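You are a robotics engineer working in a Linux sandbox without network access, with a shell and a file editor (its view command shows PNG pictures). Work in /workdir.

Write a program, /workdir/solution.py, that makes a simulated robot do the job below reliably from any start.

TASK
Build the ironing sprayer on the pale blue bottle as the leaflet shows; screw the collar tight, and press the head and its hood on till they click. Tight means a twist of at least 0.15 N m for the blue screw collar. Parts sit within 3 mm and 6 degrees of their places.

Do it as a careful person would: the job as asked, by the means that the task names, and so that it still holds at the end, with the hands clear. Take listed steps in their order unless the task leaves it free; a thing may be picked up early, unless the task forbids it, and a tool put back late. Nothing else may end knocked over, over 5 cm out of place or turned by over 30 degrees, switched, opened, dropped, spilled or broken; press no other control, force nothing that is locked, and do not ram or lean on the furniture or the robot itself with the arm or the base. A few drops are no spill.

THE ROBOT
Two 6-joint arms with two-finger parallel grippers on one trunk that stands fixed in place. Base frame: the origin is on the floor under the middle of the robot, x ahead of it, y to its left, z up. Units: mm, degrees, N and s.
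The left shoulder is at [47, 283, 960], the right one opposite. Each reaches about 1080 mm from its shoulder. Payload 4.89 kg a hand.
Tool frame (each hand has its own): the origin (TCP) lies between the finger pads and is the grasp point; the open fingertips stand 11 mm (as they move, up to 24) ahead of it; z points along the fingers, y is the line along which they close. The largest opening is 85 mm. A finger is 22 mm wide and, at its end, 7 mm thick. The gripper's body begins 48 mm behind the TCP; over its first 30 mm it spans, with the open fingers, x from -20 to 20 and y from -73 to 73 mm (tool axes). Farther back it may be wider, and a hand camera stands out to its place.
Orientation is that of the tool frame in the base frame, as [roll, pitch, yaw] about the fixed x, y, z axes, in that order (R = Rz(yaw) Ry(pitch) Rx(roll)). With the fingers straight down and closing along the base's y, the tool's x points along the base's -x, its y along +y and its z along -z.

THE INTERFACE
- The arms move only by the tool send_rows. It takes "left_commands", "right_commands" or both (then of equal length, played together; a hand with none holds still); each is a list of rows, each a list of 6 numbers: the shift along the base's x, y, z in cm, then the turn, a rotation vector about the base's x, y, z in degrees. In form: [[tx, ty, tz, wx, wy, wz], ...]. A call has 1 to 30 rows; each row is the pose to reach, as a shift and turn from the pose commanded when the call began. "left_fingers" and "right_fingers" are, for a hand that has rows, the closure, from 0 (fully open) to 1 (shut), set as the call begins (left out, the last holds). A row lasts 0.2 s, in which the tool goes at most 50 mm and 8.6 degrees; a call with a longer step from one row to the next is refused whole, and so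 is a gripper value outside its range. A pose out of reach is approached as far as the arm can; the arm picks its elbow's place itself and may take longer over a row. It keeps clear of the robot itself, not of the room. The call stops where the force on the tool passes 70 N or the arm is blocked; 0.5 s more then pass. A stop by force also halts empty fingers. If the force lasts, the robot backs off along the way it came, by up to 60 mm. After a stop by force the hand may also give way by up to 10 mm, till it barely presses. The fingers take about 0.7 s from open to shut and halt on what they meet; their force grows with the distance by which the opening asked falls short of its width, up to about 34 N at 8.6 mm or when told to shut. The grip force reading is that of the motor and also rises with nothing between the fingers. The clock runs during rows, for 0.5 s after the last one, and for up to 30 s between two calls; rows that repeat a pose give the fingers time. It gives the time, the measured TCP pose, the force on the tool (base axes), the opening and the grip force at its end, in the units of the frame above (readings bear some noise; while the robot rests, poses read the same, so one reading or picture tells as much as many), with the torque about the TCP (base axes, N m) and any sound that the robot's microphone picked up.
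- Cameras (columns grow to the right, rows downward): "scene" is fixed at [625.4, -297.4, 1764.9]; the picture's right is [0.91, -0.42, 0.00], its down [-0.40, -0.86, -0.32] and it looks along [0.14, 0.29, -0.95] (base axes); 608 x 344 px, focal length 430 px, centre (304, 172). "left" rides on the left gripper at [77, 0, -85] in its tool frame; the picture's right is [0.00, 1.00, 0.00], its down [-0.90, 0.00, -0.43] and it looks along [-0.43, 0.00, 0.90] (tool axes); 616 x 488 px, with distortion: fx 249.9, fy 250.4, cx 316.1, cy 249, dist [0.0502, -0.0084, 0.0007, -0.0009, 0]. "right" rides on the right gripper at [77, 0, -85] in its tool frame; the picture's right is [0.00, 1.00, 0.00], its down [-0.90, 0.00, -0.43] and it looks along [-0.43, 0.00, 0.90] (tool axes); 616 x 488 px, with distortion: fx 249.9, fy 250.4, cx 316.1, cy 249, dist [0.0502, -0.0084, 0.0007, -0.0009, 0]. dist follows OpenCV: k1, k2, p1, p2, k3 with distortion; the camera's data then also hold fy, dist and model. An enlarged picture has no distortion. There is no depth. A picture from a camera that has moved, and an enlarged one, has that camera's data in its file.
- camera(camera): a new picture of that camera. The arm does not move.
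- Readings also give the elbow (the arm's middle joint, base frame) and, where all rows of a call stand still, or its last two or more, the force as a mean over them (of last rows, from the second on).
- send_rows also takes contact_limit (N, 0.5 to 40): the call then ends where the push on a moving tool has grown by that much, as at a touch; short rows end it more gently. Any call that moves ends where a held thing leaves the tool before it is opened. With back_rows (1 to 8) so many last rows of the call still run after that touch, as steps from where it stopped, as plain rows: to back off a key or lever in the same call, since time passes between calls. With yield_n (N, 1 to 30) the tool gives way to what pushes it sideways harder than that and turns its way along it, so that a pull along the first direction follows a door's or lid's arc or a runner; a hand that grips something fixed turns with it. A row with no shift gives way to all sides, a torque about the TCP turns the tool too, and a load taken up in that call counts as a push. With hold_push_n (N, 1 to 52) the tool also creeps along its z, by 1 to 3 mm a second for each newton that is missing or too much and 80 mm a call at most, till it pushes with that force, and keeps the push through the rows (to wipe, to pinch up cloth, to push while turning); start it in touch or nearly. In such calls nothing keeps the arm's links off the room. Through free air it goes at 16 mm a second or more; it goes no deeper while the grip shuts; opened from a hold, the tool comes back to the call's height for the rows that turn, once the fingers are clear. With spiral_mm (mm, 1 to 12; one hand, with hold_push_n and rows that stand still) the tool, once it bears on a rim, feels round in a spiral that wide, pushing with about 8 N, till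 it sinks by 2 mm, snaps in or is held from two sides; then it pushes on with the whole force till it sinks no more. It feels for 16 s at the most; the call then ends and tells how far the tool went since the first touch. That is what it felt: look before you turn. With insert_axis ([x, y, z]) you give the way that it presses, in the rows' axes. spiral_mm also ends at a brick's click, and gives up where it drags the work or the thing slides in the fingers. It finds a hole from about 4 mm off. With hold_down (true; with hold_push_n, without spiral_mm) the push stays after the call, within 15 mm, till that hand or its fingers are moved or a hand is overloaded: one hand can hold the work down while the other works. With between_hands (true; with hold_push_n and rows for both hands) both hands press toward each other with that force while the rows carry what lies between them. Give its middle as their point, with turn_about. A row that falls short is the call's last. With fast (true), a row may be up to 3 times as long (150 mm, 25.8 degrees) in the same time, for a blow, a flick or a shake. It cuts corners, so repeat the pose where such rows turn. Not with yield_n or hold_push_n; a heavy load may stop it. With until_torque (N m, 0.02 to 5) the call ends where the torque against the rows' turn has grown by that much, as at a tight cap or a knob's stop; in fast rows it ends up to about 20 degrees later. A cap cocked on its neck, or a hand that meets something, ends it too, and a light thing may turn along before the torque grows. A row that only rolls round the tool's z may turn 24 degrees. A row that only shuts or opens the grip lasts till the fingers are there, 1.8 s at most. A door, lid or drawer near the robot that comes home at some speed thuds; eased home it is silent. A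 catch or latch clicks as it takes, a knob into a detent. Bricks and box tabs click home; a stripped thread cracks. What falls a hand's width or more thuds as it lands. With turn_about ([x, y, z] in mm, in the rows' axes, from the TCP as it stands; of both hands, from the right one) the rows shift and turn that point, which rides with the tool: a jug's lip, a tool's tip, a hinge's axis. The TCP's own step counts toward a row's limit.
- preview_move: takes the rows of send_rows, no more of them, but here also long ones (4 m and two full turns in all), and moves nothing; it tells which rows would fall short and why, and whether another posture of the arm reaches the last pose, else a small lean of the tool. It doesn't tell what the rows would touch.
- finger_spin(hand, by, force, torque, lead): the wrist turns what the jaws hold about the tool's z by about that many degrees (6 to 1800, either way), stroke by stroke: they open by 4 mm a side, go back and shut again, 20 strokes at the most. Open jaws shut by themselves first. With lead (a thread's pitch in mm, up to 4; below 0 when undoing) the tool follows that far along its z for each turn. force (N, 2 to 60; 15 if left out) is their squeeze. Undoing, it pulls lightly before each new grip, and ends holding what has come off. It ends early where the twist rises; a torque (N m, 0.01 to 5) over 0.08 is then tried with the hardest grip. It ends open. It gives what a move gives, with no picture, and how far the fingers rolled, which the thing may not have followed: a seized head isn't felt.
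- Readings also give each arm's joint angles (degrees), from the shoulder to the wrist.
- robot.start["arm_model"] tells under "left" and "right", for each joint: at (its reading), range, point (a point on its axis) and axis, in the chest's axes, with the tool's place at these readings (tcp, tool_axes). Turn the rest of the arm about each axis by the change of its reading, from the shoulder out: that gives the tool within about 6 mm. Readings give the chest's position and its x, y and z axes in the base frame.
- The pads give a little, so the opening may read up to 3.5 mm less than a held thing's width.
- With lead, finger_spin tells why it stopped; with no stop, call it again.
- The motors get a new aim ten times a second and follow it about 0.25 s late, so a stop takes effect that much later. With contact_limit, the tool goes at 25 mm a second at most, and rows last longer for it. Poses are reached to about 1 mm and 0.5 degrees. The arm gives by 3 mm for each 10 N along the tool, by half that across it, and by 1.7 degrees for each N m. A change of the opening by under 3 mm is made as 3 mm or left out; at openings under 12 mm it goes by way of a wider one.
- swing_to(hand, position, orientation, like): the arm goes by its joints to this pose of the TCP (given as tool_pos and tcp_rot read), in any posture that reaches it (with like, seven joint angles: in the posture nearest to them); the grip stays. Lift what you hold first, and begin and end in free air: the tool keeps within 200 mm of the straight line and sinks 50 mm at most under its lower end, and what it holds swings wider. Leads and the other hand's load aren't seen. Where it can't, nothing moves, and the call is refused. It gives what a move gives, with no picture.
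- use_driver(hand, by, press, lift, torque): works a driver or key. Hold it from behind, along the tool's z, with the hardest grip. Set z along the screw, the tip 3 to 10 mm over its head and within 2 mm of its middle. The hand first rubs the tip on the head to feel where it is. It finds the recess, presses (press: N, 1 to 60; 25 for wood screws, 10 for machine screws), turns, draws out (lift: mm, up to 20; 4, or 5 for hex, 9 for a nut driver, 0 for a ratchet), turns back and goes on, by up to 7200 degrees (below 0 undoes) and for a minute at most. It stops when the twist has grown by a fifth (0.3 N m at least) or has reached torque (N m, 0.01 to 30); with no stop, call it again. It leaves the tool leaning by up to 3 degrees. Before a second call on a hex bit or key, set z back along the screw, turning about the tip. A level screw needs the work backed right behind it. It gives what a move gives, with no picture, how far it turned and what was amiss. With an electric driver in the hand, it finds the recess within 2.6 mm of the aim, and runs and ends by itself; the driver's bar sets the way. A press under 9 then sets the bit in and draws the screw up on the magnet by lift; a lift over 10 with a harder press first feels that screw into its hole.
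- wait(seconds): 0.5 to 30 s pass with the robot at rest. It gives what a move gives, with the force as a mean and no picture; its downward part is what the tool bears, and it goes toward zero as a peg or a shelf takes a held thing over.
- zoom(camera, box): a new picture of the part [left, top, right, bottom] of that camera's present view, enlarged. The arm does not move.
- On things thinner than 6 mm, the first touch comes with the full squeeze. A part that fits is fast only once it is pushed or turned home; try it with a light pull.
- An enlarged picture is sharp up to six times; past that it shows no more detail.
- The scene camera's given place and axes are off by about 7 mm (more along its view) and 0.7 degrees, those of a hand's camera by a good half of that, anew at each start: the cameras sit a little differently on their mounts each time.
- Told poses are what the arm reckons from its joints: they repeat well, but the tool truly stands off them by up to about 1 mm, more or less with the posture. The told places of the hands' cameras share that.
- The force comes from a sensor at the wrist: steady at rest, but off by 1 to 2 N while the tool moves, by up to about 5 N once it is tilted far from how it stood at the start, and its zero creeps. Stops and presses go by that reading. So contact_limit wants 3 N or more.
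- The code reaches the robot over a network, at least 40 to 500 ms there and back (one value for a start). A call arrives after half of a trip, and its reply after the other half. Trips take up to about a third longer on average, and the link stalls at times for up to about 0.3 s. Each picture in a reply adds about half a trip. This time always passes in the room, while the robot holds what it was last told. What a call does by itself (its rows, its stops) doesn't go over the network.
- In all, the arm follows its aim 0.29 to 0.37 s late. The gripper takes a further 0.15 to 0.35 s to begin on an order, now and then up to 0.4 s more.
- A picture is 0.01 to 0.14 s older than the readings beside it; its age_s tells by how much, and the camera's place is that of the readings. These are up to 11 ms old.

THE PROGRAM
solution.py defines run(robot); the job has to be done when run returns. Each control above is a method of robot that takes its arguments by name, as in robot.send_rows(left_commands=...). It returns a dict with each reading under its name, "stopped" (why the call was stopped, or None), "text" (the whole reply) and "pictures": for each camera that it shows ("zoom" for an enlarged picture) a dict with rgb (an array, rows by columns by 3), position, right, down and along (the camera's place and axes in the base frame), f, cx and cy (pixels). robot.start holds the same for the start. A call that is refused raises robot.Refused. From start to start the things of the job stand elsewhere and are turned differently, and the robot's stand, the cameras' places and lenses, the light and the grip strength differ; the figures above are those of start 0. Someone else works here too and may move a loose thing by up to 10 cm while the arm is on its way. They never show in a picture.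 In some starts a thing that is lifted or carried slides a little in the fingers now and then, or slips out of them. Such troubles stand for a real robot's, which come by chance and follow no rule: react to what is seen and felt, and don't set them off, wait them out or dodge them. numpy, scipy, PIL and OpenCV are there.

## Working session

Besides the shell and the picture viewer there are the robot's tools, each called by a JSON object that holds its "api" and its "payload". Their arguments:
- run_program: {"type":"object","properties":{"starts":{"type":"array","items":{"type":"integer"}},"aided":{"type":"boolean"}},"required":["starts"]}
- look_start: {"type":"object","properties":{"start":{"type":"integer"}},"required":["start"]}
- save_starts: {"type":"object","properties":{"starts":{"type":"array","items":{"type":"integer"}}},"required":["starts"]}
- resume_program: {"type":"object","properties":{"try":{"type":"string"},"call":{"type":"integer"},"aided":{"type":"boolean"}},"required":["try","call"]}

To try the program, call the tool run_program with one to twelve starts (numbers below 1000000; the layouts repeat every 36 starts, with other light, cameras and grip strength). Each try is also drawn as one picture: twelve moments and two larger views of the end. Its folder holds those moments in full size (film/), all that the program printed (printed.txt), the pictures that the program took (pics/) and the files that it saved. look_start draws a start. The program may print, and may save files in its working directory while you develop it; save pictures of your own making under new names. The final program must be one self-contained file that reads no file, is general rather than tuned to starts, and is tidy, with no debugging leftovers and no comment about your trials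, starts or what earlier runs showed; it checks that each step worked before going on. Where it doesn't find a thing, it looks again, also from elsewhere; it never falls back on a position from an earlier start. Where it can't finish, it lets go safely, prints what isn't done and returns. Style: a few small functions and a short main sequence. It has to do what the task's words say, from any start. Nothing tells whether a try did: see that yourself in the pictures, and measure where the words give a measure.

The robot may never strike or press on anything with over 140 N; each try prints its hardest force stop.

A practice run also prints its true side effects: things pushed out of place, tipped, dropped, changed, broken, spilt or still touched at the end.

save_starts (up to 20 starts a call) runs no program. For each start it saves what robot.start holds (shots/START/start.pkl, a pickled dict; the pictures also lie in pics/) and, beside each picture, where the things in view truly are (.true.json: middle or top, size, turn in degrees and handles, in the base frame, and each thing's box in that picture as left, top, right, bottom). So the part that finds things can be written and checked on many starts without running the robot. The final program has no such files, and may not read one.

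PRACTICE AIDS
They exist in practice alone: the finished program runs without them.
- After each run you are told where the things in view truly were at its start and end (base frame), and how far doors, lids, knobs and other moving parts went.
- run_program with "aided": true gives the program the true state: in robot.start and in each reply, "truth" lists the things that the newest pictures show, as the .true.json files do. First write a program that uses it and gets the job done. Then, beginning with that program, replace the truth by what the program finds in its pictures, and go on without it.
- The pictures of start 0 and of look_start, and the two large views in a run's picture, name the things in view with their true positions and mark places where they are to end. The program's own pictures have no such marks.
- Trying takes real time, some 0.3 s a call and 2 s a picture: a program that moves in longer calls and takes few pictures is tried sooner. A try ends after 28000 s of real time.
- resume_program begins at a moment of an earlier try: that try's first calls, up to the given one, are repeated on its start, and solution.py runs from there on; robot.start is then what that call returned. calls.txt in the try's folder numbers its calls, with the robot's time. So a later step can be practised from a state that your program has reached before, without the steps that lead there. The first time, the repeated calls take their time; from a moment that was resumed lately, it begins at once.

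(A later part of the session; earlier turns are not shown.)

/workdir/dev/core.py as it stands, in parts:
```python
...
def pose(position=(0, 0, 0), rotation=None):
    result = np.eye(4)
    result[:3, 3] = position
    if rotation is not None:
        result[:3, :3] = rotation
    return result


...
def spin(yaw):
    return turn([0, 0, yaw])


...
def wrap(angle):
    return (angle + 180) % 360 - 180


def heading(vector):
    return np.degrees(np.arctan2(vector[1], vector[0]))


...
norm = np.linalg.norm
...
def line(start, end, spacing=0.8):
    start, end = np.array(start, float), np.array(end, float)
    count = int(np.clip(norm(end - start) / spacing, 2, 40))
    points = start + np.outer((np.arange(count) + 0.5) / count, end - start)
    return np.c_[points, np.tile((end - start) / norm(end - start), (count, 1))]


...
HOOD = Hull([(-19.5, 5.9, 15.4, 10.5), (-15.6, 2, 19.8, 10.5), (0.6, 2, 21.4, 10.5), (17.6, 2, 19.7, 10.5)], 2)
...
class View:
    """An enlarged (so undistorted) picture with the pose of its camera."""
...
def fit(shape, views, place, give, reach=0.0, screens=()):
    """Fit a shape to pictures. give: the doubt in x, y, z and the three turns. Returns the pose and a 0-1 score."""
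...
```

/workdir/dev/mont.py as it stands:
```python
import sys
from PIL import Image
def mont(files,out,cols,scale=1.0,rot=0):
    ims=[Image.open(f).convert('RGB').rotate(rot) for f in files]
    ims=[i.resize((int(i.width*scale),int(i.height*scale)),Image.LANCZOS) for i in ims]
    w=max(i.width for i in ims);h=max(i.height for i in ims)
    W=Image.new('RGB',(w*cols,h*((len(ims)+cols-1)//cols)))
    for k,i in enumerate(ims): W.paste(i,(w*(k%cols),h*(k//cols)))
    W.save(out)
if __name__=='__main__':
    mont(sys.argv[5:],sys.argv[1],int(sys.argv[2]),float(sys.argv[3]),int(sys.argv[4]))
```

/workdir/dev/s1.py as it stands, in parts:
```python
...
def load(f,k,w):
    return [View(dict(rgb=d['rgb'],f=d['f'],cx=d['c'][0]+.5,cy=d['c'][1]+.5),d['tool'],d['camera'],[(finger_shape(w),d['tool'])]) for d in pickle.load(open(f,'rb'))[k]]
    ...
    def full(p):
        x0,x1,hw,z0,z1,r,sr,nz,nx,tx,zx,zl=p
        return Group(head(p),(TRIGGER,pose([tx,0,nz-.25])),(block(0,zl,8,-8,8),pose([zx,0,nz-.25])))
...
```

```bash
cd /workdir; for d in runs/02[7-9]* runs/030*; do echo $d; cut -c1-170 $d/printed.txt; done
```

```text
runs/027_start1
[ 746.34  280.   1185.72] True (np.float64(-0.5163548079106004), array([566.74,  -5.11, 458.09]), np.float64(0.5143900277556821))
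((740.6390380859375, 105.95816040039062), (878.9322509765625, 322.5711364746094), 89.9427490234375)
[ 746.34 -160.   1185.72] True (np.float64(10.535307771127513), array([591.7 , 110.04, 458.23]), np.float64(-10.496110310723248))
((747.3867797851562, 75.63986206054688), (829.17138671875, 331.74334716796875), 89.75759887695312)
(746.485107421875, 103.23471069335938) (884.7404174804688, 334.5696716308594) 89.86627197265625
board [791.48 103.13 762.  ] -0.13372802734375
  fit001_NECK by calibrate: [782.36  99.77 892.76] d=[-9.12 -3.36  6.26] up=[0. 0.] yaw=-0.1 score 0.89
  fit002_NECK by calibrate: [792.32 109.55 884.94] d=[ 0.83  6.42 -1.56] up=[0. 0.] yaw=-0.1 score 0.47
  fit003_NECK by calibrate: [786.95 103.02 892.7 ] d=[-4.53 -0.11  6.2 ] up=[0. 0.] yaw=-0.1 score 0.99
  fit004_NECK by calibrate: [789.05  95.16 888.16] d=[-2.43 -7.97  1.66] up=[0. 0.] yaw=-0.1 score 0.79
  fit005_NECK by calibrate: [784.95  94.39 888.86] d=[-6.53 -8.73  2.36] up=[0. 0.] yaw=-0.1 score 0.79
  fit006_NECK by calibrate: [785.11  93.55 887.82] d=[-6.38 -9.58  1.32] up=[0. 0.] yaw=-0.1 score 0.77
right [785.17  99.78 887.26] [-1.55 -3.43  2.01] [ 0.36 -0.37 -0.26]
[ 676.32   -5.89 1042.65] True
[ 675.83 -215.89 1042.65] True
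  fit007_NECK by calibrate: [790.07  98.67 883.45] d=[ 4.91 -1.12 -3.81] up=[0. 0.] yaw=-0.1 score 0.99
  fit008_NECK by calibrate: [789.65 103.28 884.08] d=[ 4.49  3.49 -3.18] up=[0. 0.] yaw=-0.1 score 1.00
  fit009_NECK by calibrate: [785.95 105.27 883.21] d=[ 0.79  5.49 -4.05] up=[0. 0.] yaw=-0.1 score 0.99
  fit010_NECK by calibrate: [781.02  97.06 883.37] d=[-4.15 -2.73 -3.89] up=[0. 0.] yaw=-0.1 score 0.98
  fit011_NECK by calibrate: [783.91  95.04 884.05] d=[-1.25 -4.74 -3.21] up=[0. 0.] yaw=-0.1 score 0.96
  fit012_NECK by calibrate: [783.98  94.92 884.04] d=[-1.18 -4.87 -3.22] up=[0. 0.] yaw=-0.1 score 0.83
left [785.35 100.1  887.43] [-4.51  2.59 -3.62] [ 0.11 -0.   -0.13]
[ 673.93  214.92 1034.14] True
[ 674.42  424.92 1034.14] False
[39]
runs/027_start12
[ 746.34  280.   1185.72] True (np.float64(-0.5162773346185787), array([566.84,  -5.11, 458.19]), np.float64(0.5143128492253203))
((835.0364990234375, 147.75021362304688), (885.8801879882812, 324.4193115234375), 89.82913970947266)
[ 746.34 -160.   1185.72] True (np.float64(10.53381454904654), array([591.79, 110.04, 458.33]), np.float64(-10.494622393005516))
((844.279541015625, 127.04400634765625), (830.6752319335938, 326.94610595703125), 89.98455810546875)
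(839.8244018554688, 148.04415893554688) (886.0040283203125, 335.8678283691406) 89.98455810546875
board [884.82 148.03 762.  ] -0.01544189453125
  [6 send_rows t=12.8] right hand out of reach, approached as far as the arm can: row 14 (row 14: joint 3 at its end (1 is at the shoulder); short by 32.0 mm and 5.0 degr
  fit001_NECK by calibrate: [884.13 155.53 887.99] d=[-0.7   7.5   1.49] up=[0. 0.] yaw=-0.0 score 0.98
  fit002_NECK by calibrate: [888.54 153.17 889.41] d=[3.71 5.14 2.91] up=[0. 0.] yaw=-0.0 score 0.99
  fit003_NECK by calibrate: [890.24 150.38 887.75] d=[5.42 2.35 1.25] up=[0. 0.] yaw=-0.0 score 1.00
Traceback (most recent call last):
  File "solution.py", line 544, in run
    rims[h.side]=calibrate(h,raised(board,124.5)); print(h.side,rims[h.side][:3,3],(inv(CAMERA)@h.mount)[:3,3],turn_vector((inv(CAMERA)@h.mount)[:3,:3]))
                 ~~~~~~~~~^^^^^^^^^^^^^^^^^^^^^^^
  File "solution.py", line 436, in calibrate
    hand.move(hand.vantage(rim[:3, 3], toward + hand.sign * yaw, lean, distance, above))
    ~~~~~~~~~^^^^^^^^^^^^^^^^^^^^^^^^^^^^^^^^^^^^^^^^^^^^^^^^^^^^^^^^^^^^^^^^^^^^^^^^^^^
  File "solution.py", line 396, in move
    return self.play(poses[1:] + poses[-1:], **options)
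           ~~~~~~~~~^^^^^^^^^^^^^^^^^^^^^^^^^^^^^^^^^^^
  File "solution.py", line 385, in play
    reply = self.robot.send_rows(**{self.side + "_commands": np.round(rows, 4).tolist()}, **options)
  File "solution.py", line 511, in g
    CALLS[0]+=1; r=f(**kw)
                   ~^^^^^^
Refused: row 13 steps farther than a row can; nothing moved
runs/027_start22
[ 746.34  280.   1185.72] True (np.float64(-0.4990840448535785), array([566.8 ,  -4.94, 458.09]), np.float64(0.4971849749031246))
((743.0543212890625, 159.26318359375), (326.4344177246094, 880.62744140625), 0.016077982261776924)
[ 746.34 -160.   1185.72] True (np.float64(10.549871578141973), array([591.84, 110.22, 458.23]), np.float64(-10.510622388376236))
((740.071044921875, 88.2667236328125), (786.0548706054688, 334.3898620605469), 89.96649169921875)
(740.1056518554688, 147.42422485351562) (904.3699340820312, 334.3898620605469) 89.96649169921875
board [785.11 147.4  762.  ] -0.03350830078125
  fit001_NECK by calibrate: [790.57 143.44 895.1 ] d=[ 5.47 -3.96  8.6 ] up=[0. 0.] yaw=-0.0 score 0.91
  fit002_NECK by calibrate: [788.79 148.53 885.91] d=[ 3.68  1.13 -0.59] up=[0. 0.] yaw=-0.0 score 0.55
  fit003_NECK by calibrate: [777.59 145.7  894.83] d=[-7.51 -1.7   8.33] up=[0. 0.] yaw=-0.0 score 0.99
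  fit004_NECK by calibrate: [780.01 146.01 897.37] d=[-5.1  -1.39 10.87] up=[0. 0.] yaw=-0.0 score 0.89
  fit005_NECK by calibrate: [780.17 147.56 882.36] d=[-4.93  0.16 -4.14] up=[0. 0.] yaw=-0.0 score 0.39
  fit006_NECK by calibrate: [777.77 147.82 879.91] d=[-7.33  0.42 -6.59] up=[0. 0.] yaw=-0.0 score 0.48
right [784.95 150.24 886.78] [ 2.83 -2.01 11.39] [0.19 0.52 0.38]
[ 668.73   33.73 1048.58] True
[ 668.61 -176.27 1048.58] True
  fit007_NECK by calibrate: [789.58 146.23 886.08] d=[ 4.63 -4.01 -0.71] up=[0. 0.] yaw=-0.0 score 0.99
  fit008_NECK by calibrate: [790.46 150.83 887.17] d=[5.51 0.59 0.39] up=[0. 0.] yaw=-0.0 score 0.99
  fit009_NECK by calibrate: [787.9  154.88 885.16] d=[ 2.96  4.64 -1.62] up=[0. 0.] yaw=-0.0 score 0.99
  fit010_NECK by calibrate: [781.5  149.42 883.61] d=[-3.45 -0.82 -3.17] up=[0. 0.] yaw=-0.0 score 0.98
  fit011_NECK by calibrate: [783.   147.5  883.72] d=[-1.94 -2.74 -3.06] up=[0. 0.] yaw=-0.0 score 0.97
  fit012_NECK by calibrate: [782.8  145.91 883.89] d=[-2.15 -4.33 -2.89] up=[0. 0.] yaw=-0.0 score 0.88
left [785.67 149.26 887.13] [-1.27 -1.93 -4.03] [-0.21 -0.62  0.  ]
[ 676.13  264.38 1035.3 ] True
[ 676.26  474.38 1035.3 ] False
[39]
runs/027_start8
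[ 746.34  280.   1185.72] True (np.float64(-0.5079094565595597), array([566.52,  -5.02, 458.09]), np.float64(0.5059768084103652))
((896.0039672851562, 50.94671630859375), (331.15191650390625, 891.572265625), 0.28693559765815735)
[ 746.34 -160.   1185.72] True (np.float64(10.546327419970774), array([591.53, 110.13, 458.23]), np.float64(-10.507090817814698))
((888.3836669921875, 42.88916015625), (330.3226013183594, 894.2802734375), 0.10895432531833649)
(892.1097412109375, 46.680816650390625) (901.548095703125, 336.0504150390625) 89.98775482177734
board [937.11  46.67 762.  ] -0.01224517822265625
  [6 send_rows t=10.2] right hand out of reach, approached as far as the arm can: row 13 (row 13: joint 3 at its end (1 is at the shoulder); short by 25.0 mm and 5.0 degr
  fit001_NECK by calibrate: [938.81  45.51 889.74] d=[ 1.7  -1.16  3.24] up=[0. 0.] yaw=-0.0 score 0.98
  fit002_NECK by calibrate: [932.62  44.64 888.22] d=[-4.49 -2.03  1.72] up=[0. 0.] yaw=-0.0 score 0.98
  fit003_NECK by calibrate: [931.1   46.6  887.91] d=[-6.01 -0.07  1.41] up=[0. 0.] yaw=-0.0 score 0.98
  [12 send_rows t=20.6] right hand out of reach, approached as far as the arm can: row 13 (row 13: joint 3 at its end (1 is at the shoulder); short by 9.0 mm and 1.0 degr
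  fit004_NECK by calibrate: [930.37  49.98 892.2 ] d=[-6.74  3.31  5.7 ] up=[0. 0.] yaw=-0.0 score 0.96
  fit005_NECK by calibrate: [931.58  51.08 891.72] d=[-5.53  4.41  5.22] up=[0. 0.] yaw=-0.0 score 0.93
  fit006_NECK by calibrate: [931.01  51.5  890.71] d=[-6.1   4.83  4.21] up=[0. 0.] yaw=-0.0 score 0.83
right [935.07  50.07 886.36] [ 2.32 -1.02  5.78] [-0.17  0.48  0.39]
[ 819.24  -65.68 1042.1 ] True
[ 819.19 -275.68 1042.1 ] True
  fit007_NECK by calibrate: [934.11  48.27 891.14] d=[-0.96 -1.8   4.79] up=[0. 0.] yaw=-0.0 score 0.99
  fit008_NECK by calibrate: [935.04  48.67 891.1 ] d=[-0.03 -1.4   4.74] up=[0. 0.] yaw=-0.0 score 0.99
  fit009_NECK by calibrate: [937.    50.52 890.63] d=[1.94 0.45 4.27] up=[0. 0.] yaw=-0.0 score 1.00
  fit010_NECK by calibrate: [935.31  54.13 888.14] d=[0.24 4.07 1.79] up=[0. 0.] yaw=-0.0 score 0.98
  fit011_NECK by calibrate: [933.2   53.9  887.77] d=[-1.87  3.83  1.42] up=[0. 0.] yaw=-0.0 score 0.98
  fit012_NECK by calibrate: [932.77  53.19 887.37] d=[-2.3   3.12  1.01] up=[0. 0.] yaw=-0.0 score 0.84
left [935.04  50.04 887.28] [ 2.56 -4.02  1.12] [-0.02 -0.44  0.08]
[ 825.26  160.12 1041.34] True
[ 825.31  370.12 1041.34] True
[39]
runs/030*cut: 'runs/030*/printed.txt': No such file or directory
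```

```bash
cd /workdir && python dev/mont.py /tmp/m.png 3 0.85 0 runs/027_start8/{all_left,left0,left1,all_right,right0,right1}.jpg runs/027_start22/{left0,right0}.jpg runs/027_start1/left0.jpg
```

```text
(no output)
```

View /tmp/m.png

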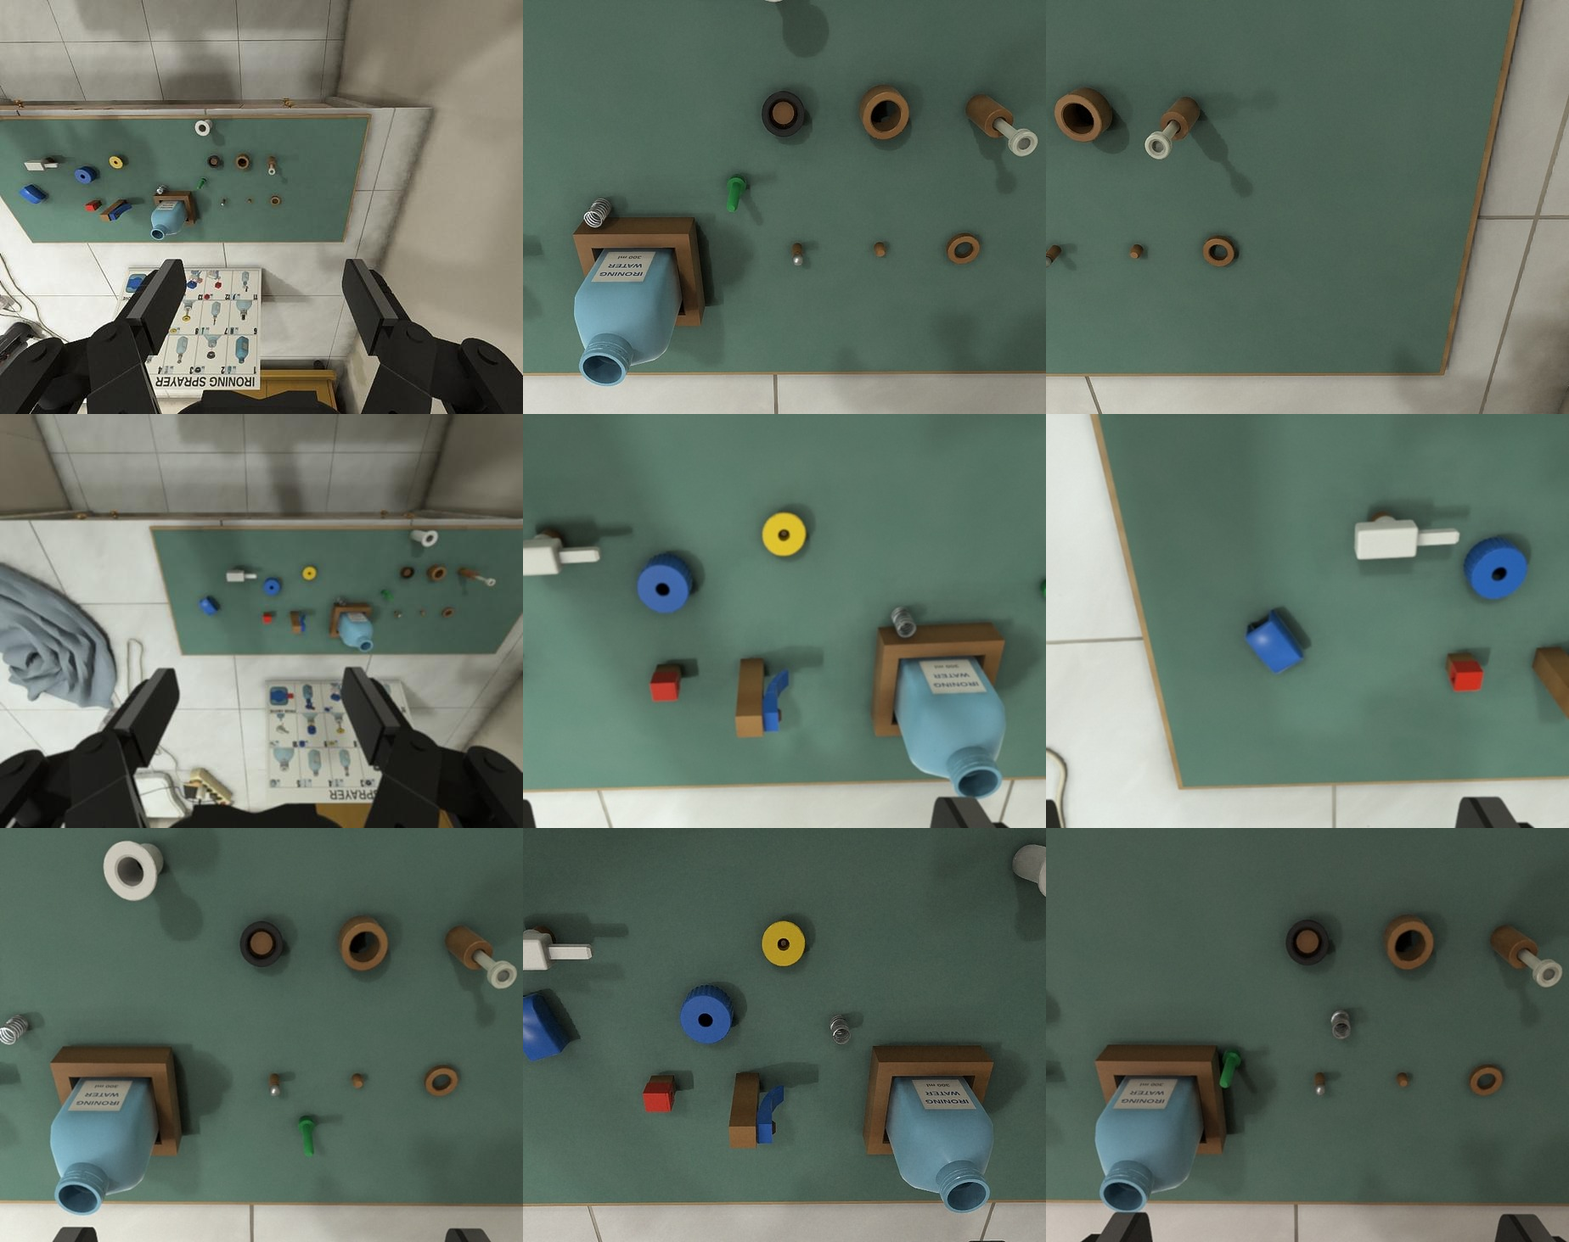

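```bash
cd /workdir && sed -n 1,30p dev/s1.py; cat > /tmp/c.py <<'E'
import sys; sys.path.insert(0,'dev'); sys.path.insert(0,'.')
from core import *
import pickle
np.set_printoptions(precision=2,suppress=True,linewidth=200)
def mk(d): return View(dict(rgb=d['rgb'],f=d['f'],cx=d['c'][0]+.5,cy=d['c'][1]+.5),d['tool'],d['camera'],[])
V=pickle.load(open('dev/views_hood.pkl','rb'))
V=V['hood'] if isinstance(V,dict) else V
for d in V:
    v=mk(d); out=[]
    for y in (219,39):
        c=np.array([808.5,-236,763.1])+(0 if y==219 else 1.9*spin(39)[:,0])
        p,s=fit(HOOD,[v],pose(c,spin(y)),[3,3,0,0,0,3],reach=3); out.append((round(s,2),p[:2,3],round(heading(p[:3,0]),1)))
    e=v.eye-c; print(round(wrap(heading(e)-219)),round(np.degrees(np.arctan2(norm(e[:2]),e[2]))),out)
E
python /tmp/c.py
```

```text
import sys; sys.path.insert(0,'dev')
from core import *
import pickle
from PIL import Image
np.set_printoptions(precision=2,suppress=True,linewidth=150)
def load(f,k,w):
    return [View(dict(rgb=d['rgb'],f=d['f'],cx=d['c'][0]+.5,cy=d['c'][1]+.5),d['tool'],d['camera'],[(finger_shape(w),d['tool'])]) for d in pickle.load(open(f,'rb'))[k]]
def draw(items,out,cols=3):
    ims=[]
    for v,shape,place in items:
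        im=np.ascontiguousarray((255*(v.rgb/255.)**.7).astype('u1'))
        for p in v.outline(shape,place)[1]: cv2.circle(im,(int(round(p[0]*8)),int(round(p[1]*8))),8,(255,0,255),-1,cv2.LINE_AA,3)
        ims.append(im)
    while len(ims)%cols: ims.append(0*ims[0])
    Image.fromarray(np.vstack([np.hstack(ims[i:i+cols]) for i in range(0,len(ims),cols)])).save(out)
def shapefit(make,p0,sig,views,places,group,rounds=(1.2,.8,.5,.3,.3,.2),camsig=.15):
    """Gauss-Newton on distance from found edge points to the model outline"""
    p0=np.array(p0,float); n=len(p0); G=len(places)
    x=np.zeros(n+6*G+2*len(views))
    def parts(x):
        return make(p0+x[:n]*sig),[nudged(places[g],x[n+6*g:n+6*g+6]) for g in range(G)],x[n+6*G:].reshape(-1,2)
    from scipy.spatial import cKDTree
    cams=[v.centre.copy() for v in views]
    for span in rounds:
        shape,pl,off=parts(x); found=[]
        for v,g,c,o in zip(views,group,cams,off):
            v.centre=c+o
            pts,px,nm,tr=matches(shape,pl[g],v,span); k=tr>.3; found.append((px[k],nm[k],tr[k]))
        def res(x):
            shape,pl,off=parts(x); out=[]
0 10 [(0.88, array([ 808.44, -236.41]), np.float64(-140.6)), (0.86, array([ 808.8 , -236.12]), np.float64(39.4))]
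-89 33 [(0.97, array([ 808.68, -235.68]), np.float64(-140.6)), (0.75, array([ 809.61, -234.93]), np.float64(39.7))]
-89 62 [(0.78, array([ 807.73, -234.55]), np.float64(-141.6)), (0.52, array([ 808.39, -234.47]), np.float64(39.5))]
-40 62 [(0.94, array([ 807.49, -235.77]), np.float64(-140.7)), (0.72, array([ 806.15, -236.84]), np.float64(39.3))]
0 63 [(0.85, array([ 807.21, -237.43]), np.float64(-140.6)), (0.72, array([ 806.04, -238.52]), np.float64(39.9))]
41 53 [(0.9, array([ 808.6 , -236.81]), np.float64(-140.2)), (0.71, array([ 807.06, -238.01]), np.float64(39.8))]
88 24 [(0.99, array([ 808.85, -236.03]), np.float64(-140.6)), (0.76, array([ 809.85, -235.22]), np.float64(39.4))]
-84 9 [(1.0, array([ 808.61, -235.51]), np.float64(-140.5)), (0.94, array([ 809.59, -234.72]), np.float64(39.6))]
36 10 [(0.96, array([ 808.77, -236.47]), np.float64(-140.5)), (0.83, array([ 809.27, -236.1 ]), np.float64(39.5))]
```

```bash
cd /workdir && cat > /tmp/c2.py <<'E'
import sys; sys.path.insert(0,'dev'); sys.path.insert(0,'.')
from core import *
import pickle
from PIL import Image
np.set_printoptions(precision=2,suppress=True,linewidth=200)
def mk(d): return View(dict(rgb=d['rgb'],f=d['f'],cx=d['c'][0]+.5,cy=d['c'][1]+.5),d['tool'],d['camera'],[])
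import matplotlib; matplotlib.use('Agg'); import matplotlib.pyplot as plt
fig,ax=plt.subplots(2,3,figsize=(18,12))
for i,s in enumerate((8,22,1)):
    K,board,rims=pickle.load(open(f'runs/027_start{s}/views.pkl','rb'))
    for j,n in enumerate(('left0','right0')):
        v=mk(K[n]); im=v.image-np.median(v.image.reshape(-1,3),axis=0)
        flat=norm(v.slope.reshape(488,616,-1),axis=-1)<0.04
        c=im[flat][::3]; ax[j,i].scatter(c[:,0]-c[:,1],c[:,2]-c[:,1],s=2,c=v.rgb[flat][::3]/255); ax[j,i].grid(); ax[j,i].set_xlim(-1.2,1.7); ax[j,i].set_ylim(-1.2,1.1)
plt.tight_layout(); plt.savefig('/tmp/m.png',dpi=80)
E
python /tmp/c2.py
```

```text
Traceback (most recent call last):
  File "/tmp/c2.py", line 7, in <module>
    import matplotlib; matplotlib.use('Agg'); import matplotlib.pyplot as plt
    ^^^^^^^^^^^^^^^^^
ModuleNotFoundError: No module named 'matplotlib'
```

```bash
cd /workdir && cat > /tmp/c2.py <<'E'
import sys; sys.path.insert(0,'dev'); sys.path.insert(0,'.')
from core import *
import pickle
from PIL import Image
def mk(d): return View(dict(rgb=d['rgb'],f=d['f'],cx=d['c'][0]+.5,cy=d['c'][1]+.5),d['tool'],d['camera'],[])
rows=[]
for j,n in enumerate(('left0','right0')):
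    row=[]
    for i,s in enumerate((8,22,1)):
        K,board,rims=pickle.load(open(f'runs/027_start{s}/views.pkl','rb'))
        v=mk(K[n]); im=v.image-np.median(v.image.reshape(-1,3),axis=0)
        flat=norm(v.slope.reshape(488,616,-1),axis=-1)<0.06
        c=im[flat]; P=np.full((480,560,3),255,'u1')
        for k in np.arange(-1,1.8,.5):
            cv2.line(P,(int(200+200*k),0),(int(200+200*k),480),(200,200,200) if k else (0,0,0)); cv2.line(P,(0,int(220-200*k)),(560,int(220-200*k)),(200,200,200) if k else (0,0,0))
        x=np.clip(200+200*(c[:,0]-c[:,1]),0,559).astype(int); y=np.clip(220-200*(c[:,2]-c[:,1]),0,479).astype(int)
        P[y,x]=v.rgb[flat]; row.append(P)
    rows.append(np.hstack(row))
Image.fromarray(np.vstack(rows)).save('/tmp/m.png')
E
python /tmp/c2.py
```

```text
(no output)
```

View /tmp/m.png

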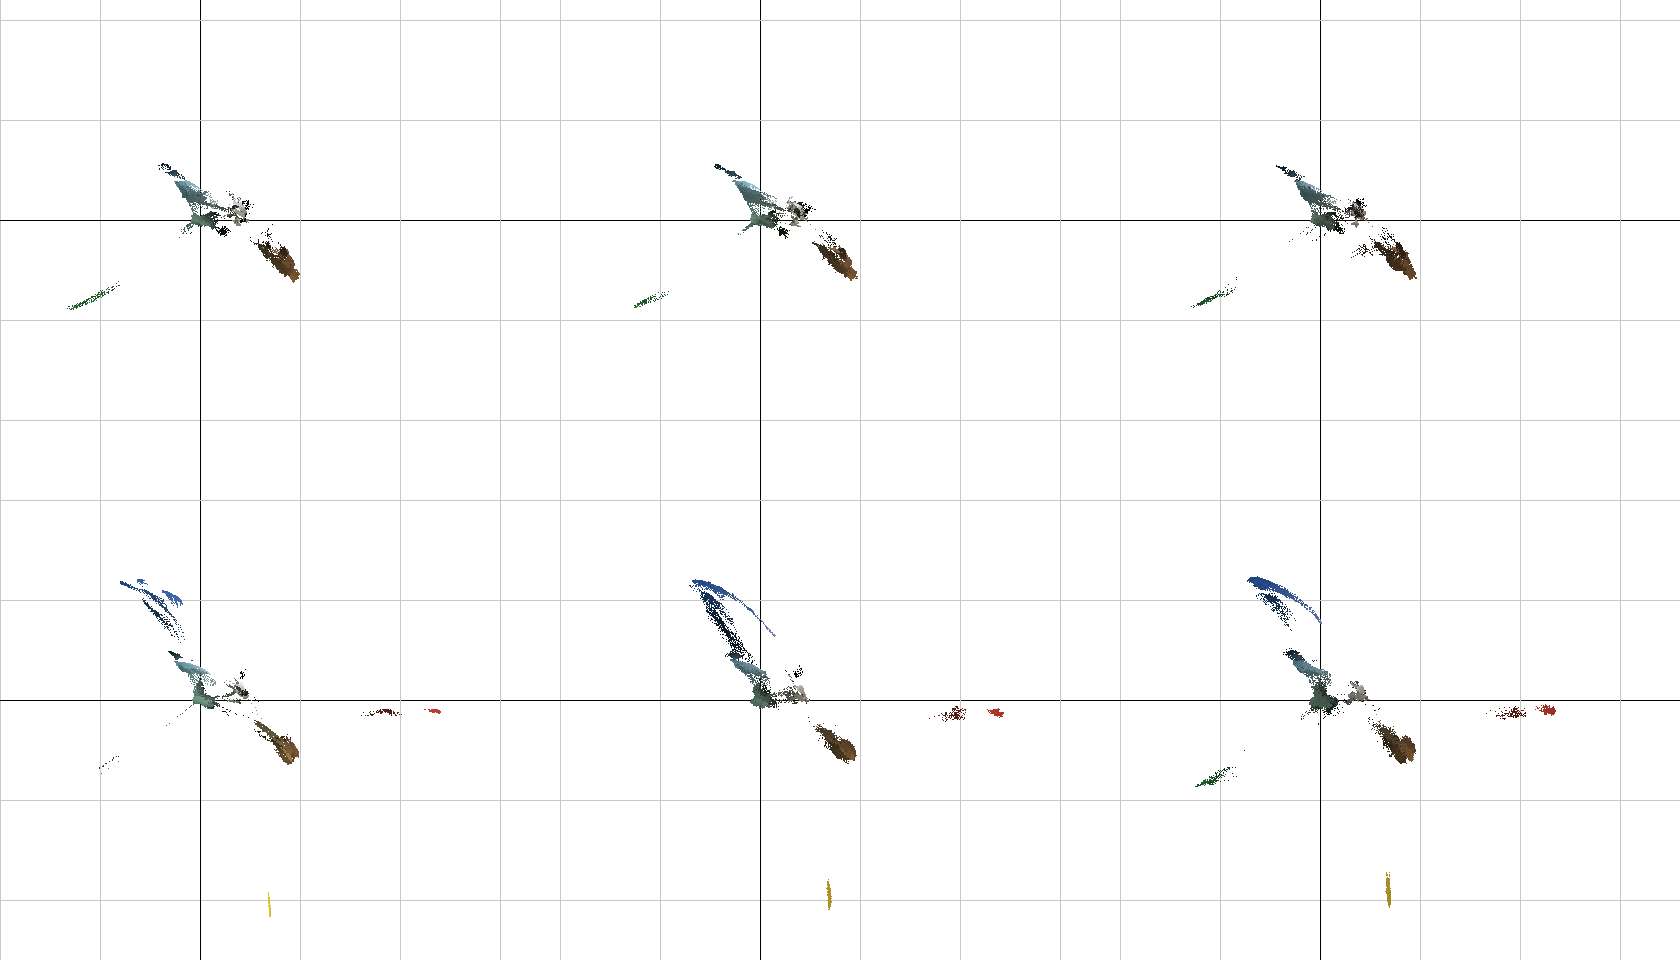

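```bash
cd /workdir && cut -c1-260 runs/015_start5/printed.txt | grep -v "^   T" | tail -42; grep -h "stopped" runs/01[4-6]*/printed.txt | cut -c1-260 | sed 's/^.*stopped in row [0-9]*//' | sort | uniq -c; python dev/mont.py /tmp/m.png 4 0.6 0 runs/012_start5/{barrel,tube,ball,spring,piston}_top.jpg runs/012_start5/{tube,ball,spring}_open.jpg
```

```text
3 22 turn  [-1.4  1.1  0. ] [-0.18 -0.21 -0.18] 22.1 [785.3  -0.1 909.5]
3 0 turn  [-1.7  0.9  0.6] [-0.11 -0.18 -0.13] 0.1 [785.4  -0.6 909.4]
3 -22 turn  [-1.3  0.3  0.7] [ 0.02 -0.25 -0.05] -22.0 [785.2  -0.6 909.2]
3 -45 turn  [-1.6  0.7  0.8] [ 0.16 -0.22  0.06] -45.0 [785.2  -0.3 909. ]
3 wait  [-1.6  0.4  0.7] [ 0.14 -0.2   0.03]
3 open  [-2.  -0.5  0.9] [ 0.06 -0.14  0.03]
  fit004_COLLAR by run: [784.87   0.4  879.83] d=[-0.06  0.01 -0.54] up=[0.36 0.21] yaw=-0.0 score 0.86
4 open  [-1.8  1.7 -0.6] [-0.16 -0.22 -0.18]
4 grip  [-1.6  1.7 -0.6] [-0.16 -0.2  -0.17]
4 22 turn  [-0.5  1.1  0.6] [-0.28 -0.11 -0.15] 21.8 [785.3  -0.4 908.9]
4 0 turn  [-1.9 -0.2  0.6] [-0.11 -0.2  -0.12] -0.0 [785.2  -0.7 908.7]
4 -22 turn  [-2.  -0.2 -0.2] [ 0.02 -0.35 -0.03] -22.2 [785.   -0.5 908.6]
4 -45 turn  [-1.9  0.4  0.2] [ 0.07 -0.15  0.01] -45.1 [784.9  -0.2 908.3]
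4 wait  [-2.1  0.3  0.4] [ 0.05 -0.16  0.01]
4 open  [-2.1  0.   0.2] [ 0.01 -0.22 -0.01]
  fit005_COLLAR by run: [784.95   0.43 879.  ] d=[ 0.02  0.03 -0.83] up=[0.47 0.07] yaw=-0.0 score 0.96
5 open  [-1.1  1.5 -0.4] [-0.16 -0.13 -0.11]
5 grip  [-2.   2.2 -0.8] [-0.12  0.03 -0.07]
5 22 turn  [-1.   2.2  0. ] [-0.08 -0.17 -0.14] 22.0 [784.9   0.1 907.8]
5 0 turn  [-1.6  3.2  0.8] [ 0.14 -0.11 -0.16] 0.1 [784.8  -0.1 907.6]
5 -22 turn  [-2.   0.5  0.3] [ 0.1  -0.25 -0.05] -22.0 [784.7  -0.3 907.5]
5 -45 turn  [-1.5  1.8  0.9] [ 0.22 -0.15  0.  ] -45.0 [785.   -0.1 907.3]
5 wait  [-1.5  1.9  1.2] [ 0.25 -0.16  0.02]
5 open  [-1.7  0.1  0.6] [ 0.01 -0.14 -0.02]
  fit006_COLLAR by run: [784.77   0.37 878.4 ] d=[-0.16 -0.03 -0.6 ] up=[0.43 0.18] yaw=-0.0 score 0.90
6 open  [-1.   2.  -0.9] [-0.17 -0.13 -0.11]
6 grip  [-1.1  2.3  1.3] [-0.15 -0.13 -0.12]
6 22 turn  [-0.1  0.7  1.5] [-0.07 -0.21 -0.05] 22.0 [785.   -0.4 908.1]
6 0 turn  [-1.8  0.4  0.5] [-0.15 -0.2  -0.01] 0.2 [785.3  -0.7 907.4]
6 -22 turn  [-0.4  1.3  0.6] [ 0.18 -0.09  0.2 ] -21.4 [785.4  -0.4 907.4]
6 -45 turn  [-0.4 -1.2  1.1] [-0.05 -0.25  0.26] -44.4 [785.8  -0.4 907.2]
6 wait  [-0.6 -1.1  1.6] [-0.08 -0.27  0.2 ]
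6 open  [-2.4  0.1  0. ] [-0.03 -0.26 -0.02]
  fit007_COLLAR by run: [784.9    0.42 878.03] d=[-0.04  0.02 -0.37] up=[0.47 0.19] yaw=-0.0 score 0.84
7 open  [-1.1  2.  -0.1] [-0.22 -0.13 -0.13]
7 grip  [-1.5  1.7 -0.6] [-0.16 -0.17 -0.14]
  [96 send_rows t=627.4] stopped in row 3 (right hand): the torque grew by the amount asked; the commanded pose is now the measured one
7 22 turn  [-0.9  1.4 -0.6] [-0.15 -0.1  -0.11] 39.1 [785.1   0.7 906.5]
7 wait  [-0.8  1.8 -0.6] [-0.13 -0.05 -0.1 ]
7 open  [-0.7  1.7 -0.4] [-0.18 -0.08 -0.11]
  fit008_COLLAR by run: [784.93   0.45 877.53] d=[-0.01  0.05 -0.5 ] up=[-0.42 -1.24] yaw=-0.0 score 0.75
[100]
      2  (right hand): the torque grew by the amount asked; the commanded pose is now the measured one
      1  (right hand): the torque grew by the amount asked; the commanded pose is now the measured one -27.346278732441 [785.3  -0.7 911.7] [-0.4 -2.3  0.2] [ 0.18 -0.06  0.09]
```

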